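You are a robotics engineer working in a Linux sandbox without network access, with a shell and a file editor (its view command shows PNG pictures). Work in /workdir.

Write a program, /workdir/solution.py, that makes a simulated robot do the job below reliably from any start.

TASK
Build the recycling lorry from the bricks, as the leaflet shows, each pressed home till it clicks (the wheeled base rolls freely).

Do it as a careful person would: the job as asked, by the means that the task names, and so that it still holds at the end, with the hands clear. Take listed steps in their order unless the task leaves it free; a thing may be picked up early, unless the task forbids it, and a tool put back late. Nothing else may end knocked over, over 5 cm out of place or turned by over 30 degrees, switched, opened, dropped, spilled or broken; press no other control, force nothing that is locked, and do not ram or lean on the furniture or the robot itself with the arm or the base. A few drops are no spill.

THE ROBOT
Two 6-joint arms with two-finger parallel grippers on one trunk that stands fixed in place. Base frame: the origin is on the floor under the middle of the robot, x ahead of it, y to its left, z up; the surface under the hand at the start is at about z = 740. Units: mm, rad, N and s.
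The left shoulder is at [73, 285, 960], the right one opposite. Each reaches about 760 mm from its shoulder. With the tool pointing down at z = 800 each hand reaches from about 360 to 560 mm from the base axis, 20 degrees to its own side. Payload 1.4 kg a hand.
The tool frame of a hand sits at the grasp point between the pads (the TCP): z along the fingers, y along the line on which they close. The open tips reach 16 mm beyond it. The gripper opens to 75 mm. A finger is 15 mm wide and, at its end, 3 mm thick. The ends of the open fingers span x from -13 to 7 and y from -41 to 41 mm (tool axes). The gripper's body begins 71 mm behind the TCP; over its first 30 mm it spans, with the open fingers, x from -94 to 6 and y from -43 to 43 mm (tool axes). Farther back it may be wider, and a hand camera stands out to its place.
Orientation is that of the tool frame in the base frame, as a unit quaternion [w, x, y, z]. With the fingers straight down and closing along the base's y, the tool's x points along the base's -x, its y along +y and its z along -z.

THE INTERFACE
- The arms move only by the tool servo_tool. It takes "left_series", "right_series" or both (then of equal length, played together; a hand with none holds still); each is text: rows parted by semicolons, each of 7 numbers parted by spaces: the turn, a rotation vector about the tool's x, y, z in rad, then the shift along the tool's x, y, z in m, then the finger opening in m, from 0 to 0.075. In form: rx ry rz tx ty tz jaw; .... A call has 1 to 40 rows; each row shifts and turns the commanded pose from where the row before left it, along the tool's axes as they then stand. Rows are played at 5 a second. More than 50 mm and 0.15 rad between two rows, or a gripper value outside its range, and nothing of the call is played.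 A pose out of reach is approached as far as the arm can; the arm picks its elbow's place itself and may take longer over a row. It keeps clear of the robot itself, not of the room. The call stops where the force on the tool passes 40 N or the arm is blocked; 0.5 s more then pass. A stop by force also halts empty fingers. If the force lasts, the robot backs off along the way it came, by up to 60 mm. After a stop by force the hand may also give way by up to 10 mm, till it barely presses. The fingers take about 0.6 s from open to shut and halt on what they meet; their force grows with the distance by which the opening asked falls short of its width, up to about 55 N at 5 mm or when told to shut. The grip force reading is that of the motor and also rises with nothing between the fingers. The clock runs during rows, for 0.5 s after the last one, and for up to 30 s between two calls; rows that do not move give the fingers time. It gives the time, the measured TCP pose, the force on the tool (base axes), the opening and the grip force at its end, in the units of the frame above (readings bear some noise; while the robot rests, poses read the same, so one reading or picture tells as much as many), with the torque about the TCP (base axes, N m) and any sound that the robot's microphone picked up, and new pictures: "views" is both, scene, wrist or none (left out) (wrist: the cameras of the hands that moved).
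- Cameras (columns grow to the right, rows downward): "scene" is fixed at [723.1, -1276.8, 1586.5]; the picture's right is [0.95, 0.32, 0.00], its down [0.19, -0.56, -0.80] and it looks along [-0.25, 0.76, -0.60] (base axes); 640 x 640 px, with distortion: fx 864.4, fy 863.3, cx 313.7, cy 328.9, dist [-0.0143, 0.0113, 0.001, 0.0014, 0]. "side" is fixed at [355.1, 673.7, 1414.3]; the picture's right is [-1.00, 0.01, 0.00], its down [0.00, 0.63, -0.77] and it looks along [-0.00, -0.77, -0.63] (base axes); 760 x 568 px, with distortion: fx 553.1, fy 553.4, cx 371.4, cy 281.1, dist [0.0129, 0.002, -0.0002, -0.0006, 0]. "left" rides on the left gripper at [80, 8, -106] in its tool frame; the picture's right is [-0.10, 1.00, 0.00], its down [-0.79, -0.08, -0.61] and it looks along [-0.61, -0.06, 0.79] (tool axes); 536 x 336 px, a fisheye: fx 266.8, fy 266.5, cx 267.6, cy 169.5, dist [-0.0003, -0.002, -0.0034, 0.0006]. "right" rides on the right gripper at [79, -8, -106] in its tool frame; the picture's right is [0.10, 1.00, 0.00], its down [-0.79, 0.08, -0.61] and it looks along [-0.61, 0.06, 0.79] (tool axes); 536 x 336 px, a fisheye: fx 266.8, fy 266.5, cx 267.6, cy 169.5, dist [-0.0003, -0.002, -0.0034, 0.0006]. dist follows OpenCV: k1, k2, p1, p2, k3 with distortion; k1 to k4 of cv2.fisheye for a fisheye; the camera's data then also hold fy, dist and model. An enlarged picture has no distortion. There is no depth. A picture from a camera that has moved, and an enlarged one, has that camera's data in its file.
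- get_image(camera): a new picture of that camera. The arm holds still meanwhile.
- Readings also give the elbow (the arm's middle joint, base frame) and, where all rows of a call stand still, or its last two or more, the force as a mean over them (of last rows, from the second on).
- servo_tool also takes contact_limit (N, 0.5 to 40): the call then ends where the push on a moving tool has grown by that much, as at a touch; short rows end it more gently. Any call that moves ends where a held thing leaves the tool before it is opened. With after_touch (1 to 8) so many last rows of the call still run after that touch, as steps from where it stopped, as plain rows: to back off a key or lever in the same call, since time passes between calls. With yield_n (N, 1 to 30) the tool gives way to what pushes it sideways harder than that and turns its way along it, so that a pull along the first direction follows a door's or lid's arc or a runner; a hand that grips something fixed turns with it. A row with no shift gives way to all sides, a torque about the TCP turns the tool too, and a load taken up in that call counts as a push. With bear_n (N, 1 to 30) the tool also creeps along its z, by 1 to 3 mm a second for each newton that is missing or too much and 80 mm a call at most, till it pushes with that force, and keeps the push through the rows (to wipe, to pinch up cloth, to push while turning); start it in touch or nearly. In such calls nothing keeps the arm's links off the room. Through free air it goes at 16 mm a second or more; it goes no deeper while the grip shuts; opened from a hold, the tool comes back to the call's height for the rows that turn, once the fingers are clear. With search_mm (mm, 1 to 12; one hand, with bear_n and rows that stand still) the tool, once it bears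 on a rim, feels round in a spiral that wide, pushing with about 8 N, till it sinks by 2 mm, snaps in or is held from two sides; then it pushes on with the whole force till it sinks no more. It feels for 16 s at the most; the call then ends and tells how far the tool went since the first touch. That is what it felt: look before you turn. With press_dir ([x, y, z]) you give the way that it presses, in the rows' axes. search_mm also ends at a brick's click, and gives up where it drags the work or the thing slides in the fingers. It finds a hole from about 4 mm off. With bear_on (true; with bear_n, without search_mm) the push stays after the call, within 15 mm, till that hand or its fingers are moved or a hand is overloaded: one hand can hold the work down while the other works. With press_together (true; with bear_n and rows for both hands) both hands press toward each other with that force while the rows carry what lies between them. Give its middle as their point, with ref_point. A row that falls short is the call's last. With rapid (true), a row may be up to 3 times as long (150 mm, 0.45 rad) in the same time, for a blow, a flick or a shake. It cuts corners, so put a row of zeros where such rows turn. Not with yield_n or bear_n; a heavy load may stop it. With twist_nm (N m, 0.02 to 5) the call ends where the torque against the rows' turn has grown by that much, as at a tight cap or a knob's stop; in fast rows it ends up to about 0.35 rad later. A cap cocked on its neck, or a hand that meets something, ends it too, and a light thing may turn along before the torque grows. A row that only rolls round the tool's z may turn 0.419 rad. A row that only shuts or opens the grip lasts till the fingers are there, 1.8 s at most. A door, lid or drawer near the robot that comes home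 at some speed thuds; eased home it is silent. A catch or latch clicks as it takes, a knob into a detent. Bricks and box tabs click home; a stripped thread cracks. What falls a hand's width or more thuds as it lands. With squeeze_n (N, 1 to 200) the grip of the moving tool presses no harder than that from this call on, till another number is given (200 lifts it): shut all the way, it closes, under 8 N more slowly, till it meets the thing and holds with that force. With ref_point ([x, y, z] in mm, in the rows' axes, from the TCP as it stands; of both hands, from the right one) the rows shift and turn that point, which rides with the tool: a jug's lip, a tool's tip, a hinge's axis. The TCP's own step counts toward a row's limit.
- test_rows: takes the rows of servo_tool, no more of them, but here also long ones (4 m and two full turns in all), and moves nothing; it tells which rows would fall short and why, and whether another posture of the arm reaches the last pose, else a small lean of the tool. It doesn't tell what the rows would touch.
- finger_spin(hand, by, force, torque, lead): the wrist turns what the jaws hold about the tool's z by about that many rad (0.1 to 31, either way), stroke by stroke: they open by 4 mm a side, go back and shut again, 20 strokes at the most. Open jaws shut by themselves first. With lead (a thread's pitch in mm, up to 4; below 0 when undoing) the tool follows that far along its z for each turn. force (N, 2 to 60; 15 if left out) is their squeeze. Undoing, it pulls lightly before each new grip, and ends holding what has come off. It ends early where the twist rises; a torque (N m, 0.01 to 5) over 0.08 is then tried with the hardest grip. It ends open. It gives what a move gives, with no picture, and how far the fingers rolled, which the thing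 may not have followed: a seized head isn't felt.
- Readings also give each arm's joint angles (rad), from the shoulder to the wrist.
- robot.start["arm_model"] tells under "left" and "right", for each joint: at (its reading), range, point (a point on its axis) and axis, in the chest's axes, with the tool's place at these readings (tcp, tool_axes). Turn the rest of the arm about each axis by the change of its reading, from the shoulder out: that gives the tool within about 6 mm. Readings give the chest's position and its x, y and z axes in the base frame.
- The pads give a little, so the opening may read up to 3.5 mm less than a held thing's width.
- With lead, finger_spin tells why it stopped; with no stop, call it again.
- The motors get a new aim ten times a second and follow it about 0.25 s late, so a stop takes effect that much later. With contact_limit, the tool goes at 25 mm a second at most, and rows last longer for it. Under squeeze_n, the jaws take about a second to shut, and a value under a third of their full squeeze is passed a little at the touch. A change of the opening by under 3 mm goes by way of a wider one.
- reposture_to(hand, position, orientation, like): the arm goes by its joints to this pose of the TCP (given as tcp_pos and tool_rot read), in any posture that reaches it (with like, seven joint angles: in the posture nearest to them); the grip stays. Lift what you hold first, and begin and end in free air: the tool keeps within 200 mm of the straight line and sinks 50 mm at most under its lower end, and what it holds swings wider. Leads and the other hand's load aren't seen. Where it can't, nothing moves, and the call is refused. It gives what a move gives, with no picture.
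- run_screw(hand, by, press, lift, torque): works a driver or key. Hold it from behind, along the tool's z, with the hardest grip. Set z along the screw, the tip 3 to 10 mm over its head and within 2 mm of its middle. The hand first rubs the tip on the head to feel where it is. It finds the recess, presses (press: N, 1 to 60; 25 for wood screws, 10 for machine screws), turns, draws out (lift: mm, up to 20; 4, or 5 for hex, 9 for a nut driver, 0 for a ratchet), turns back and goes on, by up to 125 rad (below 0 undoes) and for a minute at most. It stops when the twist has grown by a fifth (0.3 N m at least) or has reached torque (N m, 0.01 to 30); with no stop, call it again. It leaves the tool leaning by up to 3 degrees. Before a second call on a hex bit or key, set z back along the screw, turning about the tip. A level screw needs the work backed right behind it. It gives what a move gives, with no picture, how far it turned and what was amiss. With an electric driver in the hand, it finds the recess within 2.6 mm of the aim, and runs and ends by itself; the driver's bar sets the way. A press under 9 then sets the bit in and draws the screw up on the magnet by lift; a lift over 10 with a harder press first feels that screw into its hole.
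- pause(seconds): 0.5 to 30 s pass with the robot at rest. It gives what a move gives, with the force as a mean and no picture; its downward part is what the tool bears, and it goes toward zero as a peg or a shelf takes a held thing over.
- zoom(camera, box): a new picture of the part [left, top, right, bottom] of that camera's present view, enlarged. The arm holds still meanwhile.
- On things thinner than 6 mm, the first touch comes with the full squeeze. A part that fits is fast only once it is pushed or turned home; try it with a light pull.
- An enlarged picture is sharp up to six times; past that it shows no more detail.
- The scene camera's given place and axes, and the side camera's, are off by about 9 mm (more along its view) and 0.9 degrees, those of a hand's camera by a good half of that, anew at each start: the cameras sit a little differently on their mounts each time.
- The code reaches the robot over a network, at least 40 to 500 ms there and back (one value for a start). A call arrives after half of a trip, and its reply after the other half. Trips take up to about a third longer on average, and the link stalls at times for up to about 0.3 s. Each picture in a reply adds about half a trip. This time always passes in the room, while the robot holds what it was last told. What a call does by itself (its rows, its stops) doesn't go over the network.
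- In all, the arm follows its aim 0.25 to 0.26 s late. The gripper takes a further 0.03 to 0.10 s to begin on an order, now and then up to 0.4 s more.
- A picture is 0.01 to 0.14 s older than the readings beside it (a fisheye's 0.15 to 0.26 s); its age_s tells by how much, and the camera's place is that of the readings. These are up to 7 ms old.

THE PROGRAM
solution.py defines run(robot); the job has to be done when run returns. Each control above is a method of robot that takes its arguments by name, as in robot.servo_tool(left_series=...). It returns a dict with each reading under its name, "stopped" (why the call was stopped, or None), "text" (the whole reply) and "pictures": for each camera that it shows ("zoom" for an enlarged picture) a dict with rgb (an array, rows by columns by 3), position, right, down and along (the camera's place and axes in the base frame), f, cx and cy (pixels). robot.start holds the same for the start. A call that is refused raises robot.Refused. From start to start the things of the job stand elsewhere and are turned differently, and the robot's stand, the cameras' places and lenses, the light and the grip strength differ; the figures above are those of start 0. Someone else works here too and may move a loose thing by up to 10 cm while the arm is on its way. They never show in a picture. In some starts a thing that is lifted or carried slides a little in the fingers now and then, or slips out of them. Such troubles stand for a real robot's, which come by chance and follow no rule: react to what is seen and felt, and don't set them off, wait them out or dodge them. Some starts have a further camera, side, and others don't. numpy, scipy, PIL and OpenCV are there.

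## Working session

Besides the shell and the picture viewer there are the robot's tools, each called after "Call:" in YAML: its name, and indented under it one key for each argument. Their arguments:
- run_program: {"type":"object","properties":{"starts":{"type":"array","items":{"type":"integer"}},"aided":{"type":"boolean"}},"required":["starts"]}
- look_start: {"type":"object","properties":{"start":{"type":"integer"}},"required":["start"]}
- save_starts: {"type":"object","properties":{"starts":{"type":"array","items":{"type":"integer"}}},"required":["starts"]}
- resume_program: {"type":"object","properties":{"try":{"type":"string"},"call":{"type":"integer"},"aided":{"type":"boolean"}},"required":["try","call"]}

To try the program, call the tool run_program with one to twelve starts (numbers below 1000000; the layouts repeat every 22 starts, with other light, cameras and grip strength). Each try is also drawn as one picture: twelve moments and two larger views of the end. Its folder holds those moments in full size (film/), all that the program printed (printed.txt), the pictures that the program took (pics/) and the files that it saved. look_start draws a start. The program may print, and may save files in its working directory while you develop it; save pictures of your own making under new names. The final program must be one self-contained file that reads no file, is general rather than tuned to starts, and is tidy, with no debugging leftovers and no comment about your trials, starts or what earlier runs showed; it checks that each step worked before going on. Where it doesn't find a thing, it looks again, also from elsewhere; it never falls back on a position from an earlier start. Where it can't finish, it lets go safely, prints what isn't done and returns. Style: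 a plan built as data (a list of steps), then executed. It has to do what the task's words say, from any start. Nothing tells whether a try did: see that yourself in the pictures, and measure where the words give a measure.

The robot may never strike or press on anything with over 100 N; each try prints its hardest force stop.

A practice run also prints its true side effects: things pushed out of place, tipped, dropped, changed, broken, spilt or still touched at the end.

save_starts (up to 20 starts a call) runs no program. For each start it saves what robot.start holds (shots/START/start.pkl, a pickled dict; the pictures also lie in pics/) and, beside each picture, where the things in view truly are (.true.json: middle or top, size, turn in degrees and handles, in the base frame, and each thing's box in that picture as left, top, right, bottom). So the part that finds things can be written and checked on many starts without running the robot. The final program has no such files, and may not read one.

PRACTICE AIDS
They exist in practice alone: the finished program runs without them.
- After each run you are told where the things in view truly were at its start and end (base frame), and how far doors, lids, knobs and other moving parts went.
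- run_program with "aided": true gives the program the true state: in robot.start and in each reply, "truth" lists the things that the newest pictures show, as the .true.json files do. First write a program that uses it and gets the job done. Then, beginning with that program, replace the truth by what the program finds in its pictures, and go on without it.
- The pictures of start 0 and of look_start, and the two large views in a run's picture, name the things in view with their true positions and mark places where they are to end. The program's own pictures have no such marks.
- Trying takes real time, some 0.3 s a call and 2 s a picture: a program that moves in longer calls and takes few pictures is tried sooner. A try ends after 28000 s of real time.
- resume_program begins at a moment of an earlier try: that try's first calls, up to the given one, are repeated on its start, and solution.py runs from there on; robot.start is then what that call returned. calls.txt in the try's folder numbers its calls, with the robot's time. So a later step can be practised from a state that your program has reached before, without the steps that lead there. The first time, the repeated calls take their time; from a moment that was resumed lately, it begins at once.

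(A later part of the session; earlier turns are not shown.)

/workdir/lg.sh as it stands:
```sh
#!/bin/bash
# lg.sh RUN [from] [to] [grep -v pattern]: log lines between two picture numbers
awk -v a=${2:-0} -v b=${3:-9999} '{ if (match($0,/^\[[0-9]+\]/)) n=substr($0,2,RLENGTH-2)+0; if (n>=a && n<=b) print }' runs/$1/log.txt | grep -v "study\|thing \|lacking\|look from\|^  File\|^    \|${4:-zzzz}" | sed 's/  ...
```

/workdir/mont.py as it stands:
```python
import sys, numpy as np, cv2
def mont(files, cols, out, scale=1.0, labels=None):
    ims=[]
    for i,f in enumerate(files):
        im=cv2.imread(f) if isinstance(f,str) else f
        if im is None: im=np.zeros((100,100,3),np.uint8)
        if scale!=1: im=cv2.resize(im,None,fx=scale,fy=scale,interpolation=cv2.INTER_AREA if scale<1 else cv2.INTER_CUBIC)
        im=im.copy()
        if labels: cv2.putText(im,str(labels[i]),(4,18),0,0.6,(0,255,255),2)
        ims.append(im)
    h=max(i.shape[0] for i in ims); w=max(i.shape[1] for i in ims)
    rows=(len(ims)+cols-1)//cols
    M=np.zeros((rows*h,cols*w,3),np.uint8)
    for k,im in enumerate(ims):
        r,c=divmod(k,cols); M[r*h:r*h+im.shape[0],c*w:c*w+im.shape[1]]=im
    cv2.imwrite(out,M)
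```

```bash
cd /workdir; ./lg.sh 021_start0 122 139 'stops so' | head -42; echo; ./lg.sh 021_start9 89 104 'stops so' | head -44; echo; ./lg.sh 021_start7 80 88 'stops so' | head -24
```

```text
[122] sight 0.75 [-1.03 1.15 0.4] [0.3 -0.2 -0.]
[122] ===== green brick 48.0 51.2 [454.2 103. 749.] yaw 103.4 up [0. 0.] cpu 69 wall 2450
[122] direct 4.3
[122] shift with left 0.0 0.1 width 48.0 64.0 tool z [-0.21 -0. -0.98]
[123] sight 0.83 [-11.96 -1.75 -1.26] [0.6 0.6 -3.2]
[123] TROUBLE Trouble('the grip has to be planned anew')
[123] direct 3.5
[124] sight 0.81 [15.81 -3.59 3.8] [-0.5 -1.1 3.2]
[124] TROUBLE Trouble('the grip has to be planned anew')
[124] direct inf
[124] shift with left 0.0 0.1 width 48.0 64.0 tool z [-0.21 -0. -0.98]
[125] sight 0.84 [-15.42 4.53 -3.48] [0.3 1.1 -3.]
[125] TROUBLE Trouble('the grip has to be planned anew')
[125] direct 3.3
[126] sight 0.35 [4.43 -7.28 7.12] [-0.8 -6.2 3.4]
[126] TROUBLE Missing('the green brick is not where it was')
[126] direct inf
[126] shift with left 0.9 1.6 width 48.0 64.0 tool z [0.71 -0. 0.71]
[127] sight 0.61 [6.63 -0.41 -2.74] [0.5 3.9 3.1]
[127] TROUBLE Trouble('the grip has to be planned anew')
[127] direct inf
[127] shift with left 0.9 1.6 width 48.0 64.0 tool z [0.71 -0. 0.71]
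[128] sight 0.86 [3.5 -2.92 3.89] [0.6 -3.1 -1.3]
[129] sight 0.69 [-0.11 2.88 -0.17] [-0.1 0.7 -0.2]
[129] at grip [6.91 -2.91 3.62] force [1.1 -0.1 -0.1]
[130] sight 0.6 [-0.65 0.59 -1.42] [-0.7 3.4 5.5]
[130] at grip [1.62 0.07 -4.32] force [0.2 -0.5 -1.]
[131] sight 0.52 [2.18 1.01 0.15] [-0.3 0.8 2.2]
[131] at grip [1.31 2.91 2.54] force [2.3 -0.4 -2.]
[132] sight 0.77 [-8.78 -3.83 0.4] [1. -5.7 -8.9]
[132] at grip [-5.04 -12.17 0.96] force [-0.2 -0.6 -0.3]
[132] TROUBLE Trouble('the fingers did not get down beside the part')
[132] direct inf
[132] shift with left 0.9 1.6 width 48.0 64.0 tool z [0.71 -0. 0.71]
[133] sight 0.85 [7.73 3.96 0.2] [-0.2 0.7 2.2]
[133] TROUBLE Trouble('the grip has to be planned anew')
[133] direct inf
[133] shift with left 0.9 1.9 width 48.0 64.0 tool z [0.71 -0. 0.71]
[134] sight 0.84 [0.39 -0.04 2.18] [0.1 0.1 0.2]
[135] sight 0.63 [-1.52 1.48 -3.17] [-0.3 2.6 1.6]
[135] at grip [3.21 -4.28 -2.38] force [-3.4 1.3 -0.2]
[136] sight 0.56 [0.14 0.34 -0.69] [-0.1 2. 1.9]

[89] sight 0.78 [-0.04 0.15 0.16] [0.2 -0.2 -0.]
[89] ===== green brick 48.0 51.2 [603.5 204.9 748.4] yaw 0.3 up [-0.1 17.9] cpu 61 wall 1618
[89] direct inf
[89] shift with left 0.1 0.6 width 48.0 64.0 tool z [0.41 0. -0.91]
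[90] sight 0.48 [-1.17 -8.44 2.15] [-1.9 0.6 2.6]
[90] TROUBLE Missing('the green brick is not where it was')
[90] direct inf
[90] shift with left 0.9 1.5 width 48.0 64.0 tool z [-0.57 -0. 0.82]
[91] sight 0.46 [3.67 -14.39 5.05] [2.3 2.1 -0.3]
[91] TROUBLE Missing('the green brick is not where it was')
[91] direct inf
[91] shift with left 0.9 1.7 width 48.0 64.0 tool z [-0.57 0. 0.82]
[92] sight 0.85 [-4.12 -11.17 -0.69] [1.5 0.9 0.6]
[92] TROUBLE Trouble('the grip has to be planned anew')
[92] direct inf
[92] shift with left 0.9 1.8 width 48.0 64.0 tool z [-0.57 -0. 0.82]
[93] sight 0.85 [-0.51 -4.31 0.15] [0.1 -0.1 0.5]
[94] sight 0.69 [0.83 4.25 -0.79] [-0.4 0.8 -0.5]
[94] at grip [10.43 4.12 -1.11] force [0.1 -0.1 1.1]
[95] sight 0.7 [-0.28 0.77 -0.22] [-0.1 0. -0.1]
[95] at grip [6.74 5.29 -1.27] force [1.4 -0.8 -0.1]
[96] sight 0.68 [0.06 -0.93 0.33] [0.1 -0.1 0.1]
[96] at grip [6.1 6.68 -1.4] force [0.4 0.4 -0.4]
[97] sight 0.71 [0.15 0.26 -0.] [0. 0.1 0.]
[97] at grip [5.13 5.65 -1.31] force [-0.8 -0.7 0.]
[97] TROUBLE Trouble('the fingers did not get down beside the part')
[97] direct inf
[97] shift with left 0.9 1.6 width 48.0 64.0 tool z [-0.57 -0. 0.82]
[98] sight 0.79 [-0.06 0.68 -0.65] [-0.1 -0.9 -0.2]
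[99] sight 0.67 [-0.83 1.96 -0.02] [-1.1 -0. 0.2]
[99] at grip [7.84 8.26 -0.91] force [-0.2 -0.9 -0.3]
[100] sight 0.68 [0.32 0.11 -0.05] [-0.2 0.7 -0.]
[100] at grip [6.49 5.92 -1.43] force [-1.9 -0.9 -0.7]
[101] sight 0.7 [0.36 -0.8 0.57] [-0.1 0.1 -0.1]
[101] at grip [4.53 6.28 -1.57] force [-3.6 0.3 0.5]
[102] sight 0.7 [-0.32 0.54 -0.45] [0. 0.1 0.]
[102] at grip [5.74 5.76 -1.63] force [1.6 0.2 -0.1]
[102] TROUBLE Trouble('the fingers did not get down beside the part')
[102] direct inf
[102] shift with left 0.9 1.6 width 48.0 64.0 tool z [-0.57 -0. 0.82]
[103] sight 0.8 [0.11 -0.3 -0.13] [0. -0.9 -0.1]
[104] sight 0.67 [-0.29 1.41 0.09] [-0.9 0.2 0.2]
[104] at grip [7.49 6.95 -1.26] force [-0.5 0.9 1.3]

[80] cmp 0.61 0.82 held [-0.88 -0.28 0.6] [-0.1 0.4 0.2] lorry [0.14 0.83 -0.69] [0.1 -0.1 0.1]
[80] peck 1 [-2.46 0.73 3.86] [0.2 0.6 0.1] level [-3.1 0.67] rolled 2.2 drift [-1.42 2.4 0.] [0.4 -0.1 -0.1] F [-0.9 -0.2 6.5]
[81] cmp 0.57 0.82 held [0.13 0.03 -0.06] [0.1 -0.1 -0.2] lorry [-0.08 -0.92 0.02] [-0. -0.3 0.1]
[81] pressed [-2.22 1.68 3.79] [0.4 0.9 -0.1]
[82] cmp 0.65 0.83 held [0.44 0.11 -0.38] [-0.3 -0.1 -0.2] lorry [2.23 0.06 -0.8] [0.1 -0.1 -0.1]
[82] peck 2 [-2.52 1.21 3.38] [-0. -0.1 -0.2] level [-3.46 1.12] rolled 4.3 drift [-1.74 2.64 0.] [0.5 0.1 -0.] F [-2.4 -0.1 7.3]
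[83] cmp 0.64 0.83 held [0.11 0.06 -0.06] [0. -0.1 0.] lorry [-0.37 -0.72 -0.02] [-0.1 -0.3 0.1]
[83] pressed [-2.02 1.98 3.35] [0.1 0. -0.3]
[84] cmp 0.65 0.83 held [-0.19 -0.12 0.04] [-0.2 0.2 -0.] lorry [1.6 -0.07 -0.53] [0.1 -0. -0.1]
[84] peck 3 [-3.12 0.53 3.23] [-0. 0.4 0.1] level [-4.06 0.43] rolled 3.6 drift [-1.46 3.03 0.] [0.5 0.1 -0.1] F [-1.7 0.1 6.3]
[85] cmp 0.67 0.83 held [-0.09 0.09 0.14] [0.5 -0.1 0.4] lorry [0. -0.07 0.04] [0.1 -0. -0.1]
[85] pressed [-3.22 0.69 3.32] [0.4 0.3 0.6]
[86] cmp 0.66 0.83 held [-0.02 -0.11 -0.01] [-0.3 0.1 -0.2] lorry [3.3 -0.17 -0.53] [0.1 -0.1 -0.]
[86] peck 4 [-3.35 0.19 3.31] [-0.2 0. -0.1] level [-4.28 0.09] rolled 5.3 drift [-1.61 3.18 0.] [0.5 0.2 -0.] F [0.1 -0.5 7.5]
[86] press 35 [1.9 0.3 36.] 
[87] cmp 0.69 0.09 held [-0.17 -0. 0.08] [-0.1 0.2 -0.] lorry [-0.43 5.55 2.92] [2.5 0.1 -0.2]
[87] TROUBLE Trouble('the lorry is not where it was')
[87] direct 0.2
[87] trim [-46.49 -10.16 -85.62] [4.6 -12.2 -0.6]
[87] trim [-20.28 -5.54 -24.96] [1.7 -4.1 -0.1]
[88] sight 0.04 [-7.69 6.93 -11.93] [-15.6 -4.5 -6.4]
[88] TROUBLE Missing('the black brick is not where it was')
[88] direct inf
[88] shift with right 0.9 2.6 width 48.0 64.0 tool z [-0.57 -0. 0.82]
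```

```bash
cd /workdir; grep -c pop runs/021_start*/log.txt; grep -B2 -A2 pop runs/021_start{0,21,7,9}/log.txt | cut -c1-200 | sed 's/  */ /g' | head -24; W=420 ./lg.sh 021_start7 86 87 | grep -v 'cmp\|peck' | grep -v "\['stops so far: 1, the hardest at 40 N'\]"; python3 - <<'EOF'
from mont import *
f=[f'runs/021_start1/dbg/{k:03d}.jpg' for k in (37,39)]+[f'runs/021_start7/dbg/{k:03d}.jpg' for k in (84,87)]+[f'runs/021_start0/dbg/{k:03d}.jpg' for k in (120,121)]
mont(f,3,'v/a.png',1.0)
EOF
```

```text
runs/021_start0/log.txt:3
runs/021_start1/log.txt:2
runs/021_start21/log.txt:1
runs/021_start4/log.txt:1
runs/021_start7/log.txt:0
runs/021_start9/log.txt:0
runs/021_start0/log.txt-[37] cmp 0.78 0.77 held [-1.18 -0.36 -0.75] [-0.6 0.8 0.5] lorry [0. 0.03 0.26] [ 0.1 -0.8 0.1]
runs/021_start0/log.txt-[37] pressed CLICK [ 0.93 0.05 -0.19] [ 0.4 -1.4 0.1]
runs/021_start0/log.txt:[37] robot: ['heard: pop', 'stops so far: 4, the hardest at 43 N']
runs/021_start0/log.txt-[37] back [-25.3 -6.49 -1.12] [-0.3 -0.2 -2.8] got [ 2.22 5.27 -0.22] [ 1. -0.1 1.1] [-2.9 -0.3 6.2]
runs/021_start0/log.txt-[37] robot: ['stops so far: 4, the hardest at 43 N']
--
runs/021_start0/log.txt-[76] cmp 0.74 0.56 held [-0.08 0.01 -0.09] [0. 0.3 0. ] lorry [-0.15 -0.04 0.23] [0.2 0.3 0.1]
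runs/021_start0/log.txt-[76] pressed [ 3.48 0.67 -1.85] [ 0.9 -1.7 0.3]
runs/021_start0/log.txt:[76] robot: ['heard: pop, click', 'stops so far: 10, the hardest at 43 N']
runs/021_start0/log.txt-[77] cmp 0.74 0.79 held [-0.03 -0.09 0.07] [-0.3 -0. -0.3] lorry [0.14 0.95 0.33] [-0.5 0.1 -0.7]
runs/021_start0/log.txt-[77] peck 8 [ 0.63 0.14 -0.01] [ 0.8 -1.1 0.3] level [-0.32 0.05] rolled 2.1 drift [-0.54 1.05 0. ] [ 0. -0.1 -0.2] F [ 0.5 -0.5 6.7]
--
runs/021_start0/log.txt-[94] cmp 0.74 0.78 held [-0.03 0.03 -0.08] [0. 0.2 0.1] lorry [ 0.02 0.01 -2.97] [ 0. 0. -0.]
runs/021_start0/log.txt-[94] pressed CLICK [ 0.74 0.18 -0.39] [ 0.6 -0.9 0.4]
runs/021_start0/log.txt:[94] robot: ['heard: pop', 'stops so far: 17, the hardest at 43 N']
runs/021_start0/log.txt-[94] back [-71.74 -12.59 -1.02] [-0.2 -0. 0.3] got [2.8 3.82 0.48] [ 1. -0.2 -0.1] [-0.3 0.1 5.8]
runs/021_start0/log.txt-[94] robot: ['stops so far: 17, the hardest at 43 N']
--
runs/021_start21/log.txt-[87] cmp 0.86 0.85 held [-0.02 -0.02 0.03] [ 0. 0.1 -0.1] lorry [ 0.04 -0.02 0.19] [-0.1 0.2 -0.2]
runs/021_start21/log.txt-[87] pressed CLICK [0.05 0.09 0.08] [ 0.3 0.2 -0.2]
runs/021_start21/log.txt:[87] robot: ['heard: pop', 'stops so far: 1, the hardest at 41 N']
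runs/021_start21/log.txt-[87] back [-5.35 -9.13 -0.49] [-0.3 0.2 -0.9] got [-1.26 3.44 0.23] [ 0.5 -0.1 -0.3] [ 0.1 0.1 -0.2]
runs/021_start21/log.txt-[87] robot: ['stops so far: 1, the hardest at 41 N']
[86] robot: ['stops so far: 7, the hardest at 40 N']
[86] press 35 [1.9 0.3 36.] 
[86] robot: ['stops so far: 7, the hardest at 40 N']
[87] TROUBLE Trouble('the lorry is not where it was')
[87] robot: ['stops so far: 7, the hardest at 40 N']
[87] robot: ['stops so far: 7, the hardest at 40 N']
[87] robot: ['stops so far: 7, the hardest at 40 N']
[87] direct 0.2
[87] robot: ['stops so far: 7, the hardest at 40 N']
[87] robot: ['stops so far: 7, the hardest at 40 N']
[87] trim [-46.49 -10.16 -85.62] [4.6 -12.2 -0.6]
[87] robot: ['stops so far: 7, the hardest at 40 N']
[87] trim [-20.28 -5.54 -24.96] [1.7 -4.1 -0.1]
```

View /workdir/v/a.png

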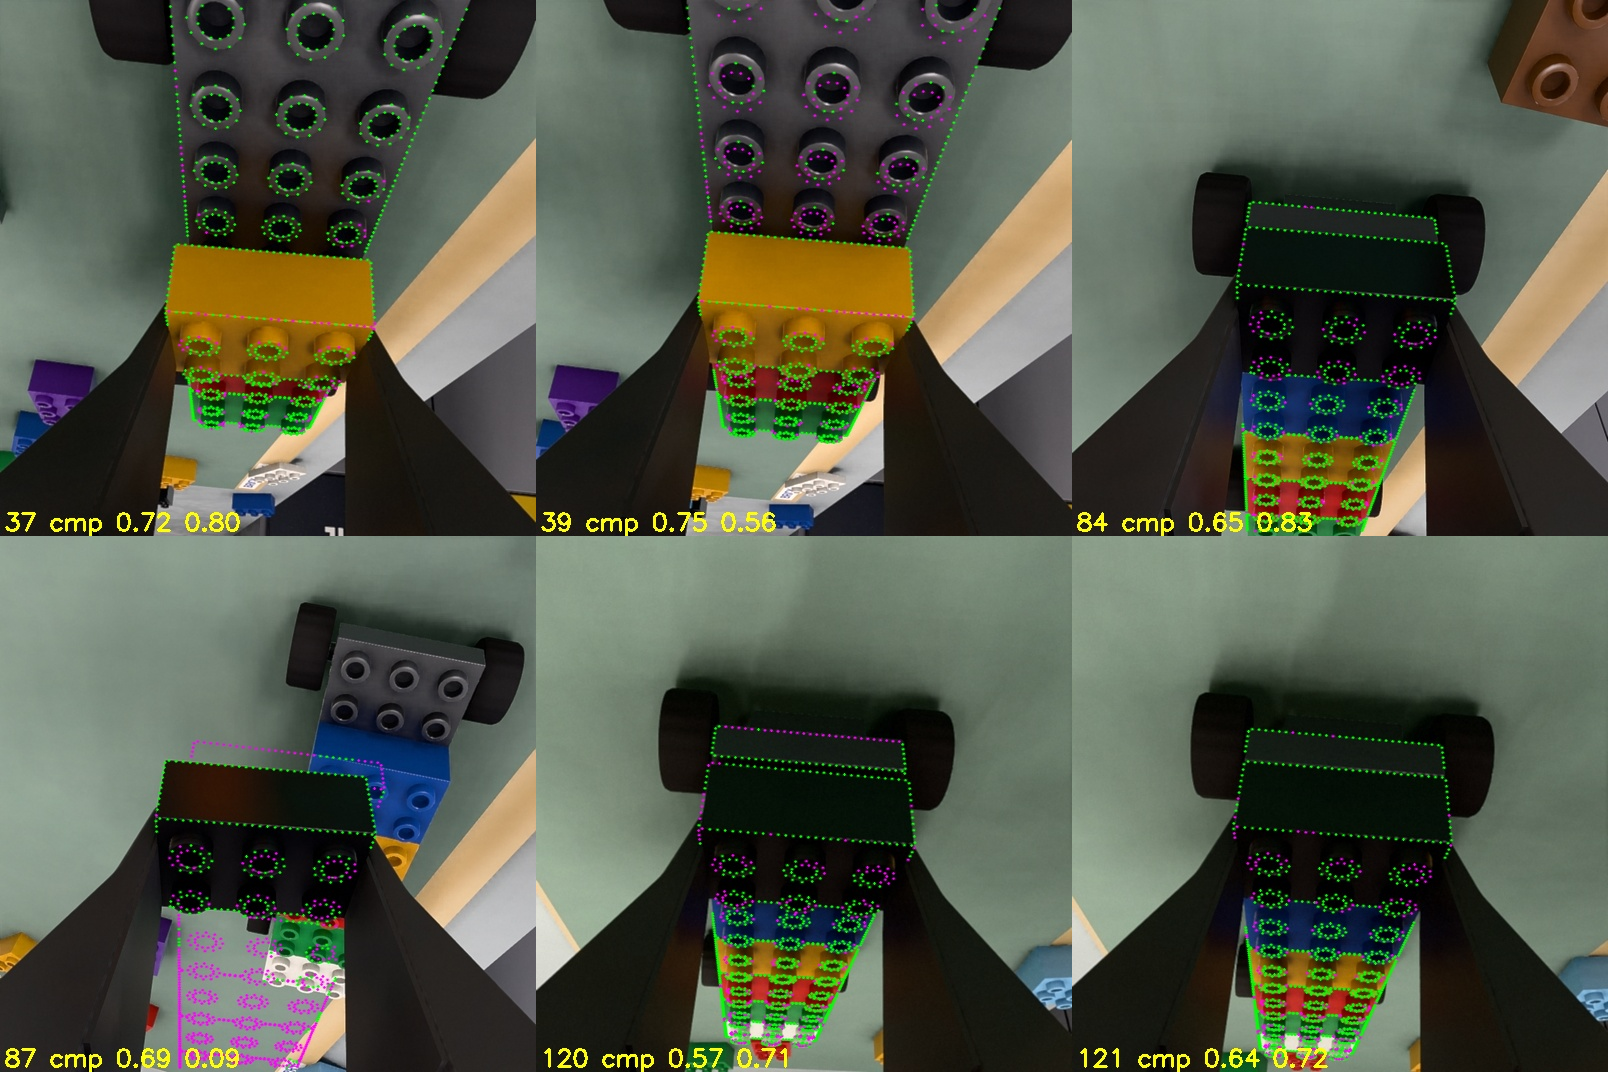

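```bash
cd /workdir; W=150 ./lg.sh 021_start7 79 87 | grep -v 'cmp\|peck' | head -30; grep -h 'stopped in\|backed\|gave way' runs/021_start*/log.txt | sed 's/^\[[0-9]*\] *//; s/stops so far: [0-9]*, the hardest at [0-9]* N//' | sort | uniq -c | cut -c1-400; sed -n '/^4[0-9][0-9] /p' runs/021_start7/calls.txt | tail -3
```

```text
[79] pressed [-0.52 2.56 3.1] [0. 0.7 -0.]
[79] robot: ['stops so far: 4, the hardest at 40 N']
[80] robot: ['stops so far: 5, the hardest at 40 N', 'stopped in row 5 (right hand): the arm was blocked; the commanded pose is now the measured one']
[80] robot: ['stops so far: 5, the hardest at 40 N']
[81] pressed [-2.22 1.68 3.79] [0.4 0.9 -0.1]
[81] robot: ['stops so far: 5, the hardest at 40 N']
[82] robot: ['stops so far: 6, the hardest at 40 N', 'stopped in row 5 (right hand): the arm was blocked; the commanded pose is now the measured one']
[82] robot: ['stops so far: 6, the hardest at 40 N']
[83] pressed [-2.02 1.98 3.35] [0.1 0. -0.3]
[83] robot: ['stops so far: 6, the hardest at 40 N']
[84] robot: ['stops so far: 7, the hardest at 40 N', 'stopped in row 5 (right hand): the arm was blocked; the commanded pose is now the measured one']
[84] robot: ['stops so far: 7, the hardest at 40 N']
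[85] pressed [-3.22 0.69 3.32] [0.4 0.3 0.6]
[85] robot: ['stops so far: 7, the hardest at 40 N']
[86] robot: ['stops so far: 7, the hardest at 40 N']
[86] press 35 [1.9 0.3 36.] 
[86] robot: ['stops so far: 7, the hardest at 40 N']
[87] TROUBLE Trouble('the lorry is not where it was')
[87] robot: ['stops so far: 7, the hardest at 40 N']
[87] robot: ['stops so far: 7, the hardest at 40 N']
[87] robot: ['stops so far: 7, the hardest at 40 N']
[87] direct 0.2
[87] robot: ['stops so far: 7, the hardest at 40 N']
[87] robot: ['stops so far: 7, the hardest at 40 N']
[87] trim [-46.49 -10.16 -85.62] [4.6 -12.2 -0.6]
[87] robot: ['stops so far: 7, the hardest at 40 N']
[87] trim [-20.28 -5.54 -24.96] [1.7 -4.1 -0.1]
      2 TROUBLE Trouble('the right arm stopped: stopped in row 1 (right hand): the arm was blocked; the commanded pose is now the measured one')
      1 TROUBLE Trouble('the right arm stopped: stopped in row 16 (right hand): the held thing left the tool; the commanded pose is now the measured one')
      3 robot: ['', 'stopped in row 2 (right hand): the arm was blocked; the commanded pose is now the measured one']
     11 robot: ['', 'stopped in row 2 (right hand): the force on the tool passed its limit at 40 N (the readings are from after the stop); the commanded pose is now the measured one']
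      2 robot: ['', 'stopped in row 2 (right hand): the force on the tool passed its limit at 41 N (the readings are from after the stop); the commanded pose is now the measured one']
      1 robot: ['', 'stopped in row 2 (right hand): the force on the tool passed its limit at 42 N (the readings are from after the stop); the commanded pose is now the measured one']
      1 robot: ['', 'stopped in row 2 (right hand): the force on the tool passed its limit at 43 N (the readings are from after the stop); the commanded pose is now the measured one']
      3 robot: ['', 'stopped in row 5 (right hand): the arm was blocked; the commanded pose is now the measured one']
      1 robot: ['heard: click', '', 'stopped in row 2 (right hand): the arm was blocked; the commanded pose is now the measured one']
      1 robot: ['heard: click', '', 'stopped in row 2 (right hand): the force on the tool passed its limit at 40 N (the readings are from after the stop); the commanded pose is now the measured one']
      2 robot: ['heard: click', '', 'stopped in row 2 (right hand): the force on the tool passed its limit at 41 N (the readings are from after the stop); the commanded pose is now the measured one']
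      2 robot: ['heard: click', '', 'stopped in row 5 (right hand): the force on the tool passed its limit at 40 N (the readings are from after the stop); the commanded pose is now the measured one']
      1 robot: ['heard: click', 'stops so far: 1', 'stopped in row 2 (right hand): the arm was blocked; the commanded pose is now the measured one']
      1 robot: ['heard: click', 'stops so far: 2', 'stopped in row 2 (right hand): the arm was blocked; the commanded pose is now the measured one']
      1 robot: ['stopped in row 16 (right hand): the held thing left the tool; the commanded pose is now the measured one']
      2 robot: ['stops so far: 1', 'stopped in row 1 (right hand): the arm was blocked; the commanded pose is now the measured one']
497 827.7 s servo_tool
498 827.8 s zoom
499 832.7 s servo_tool
```

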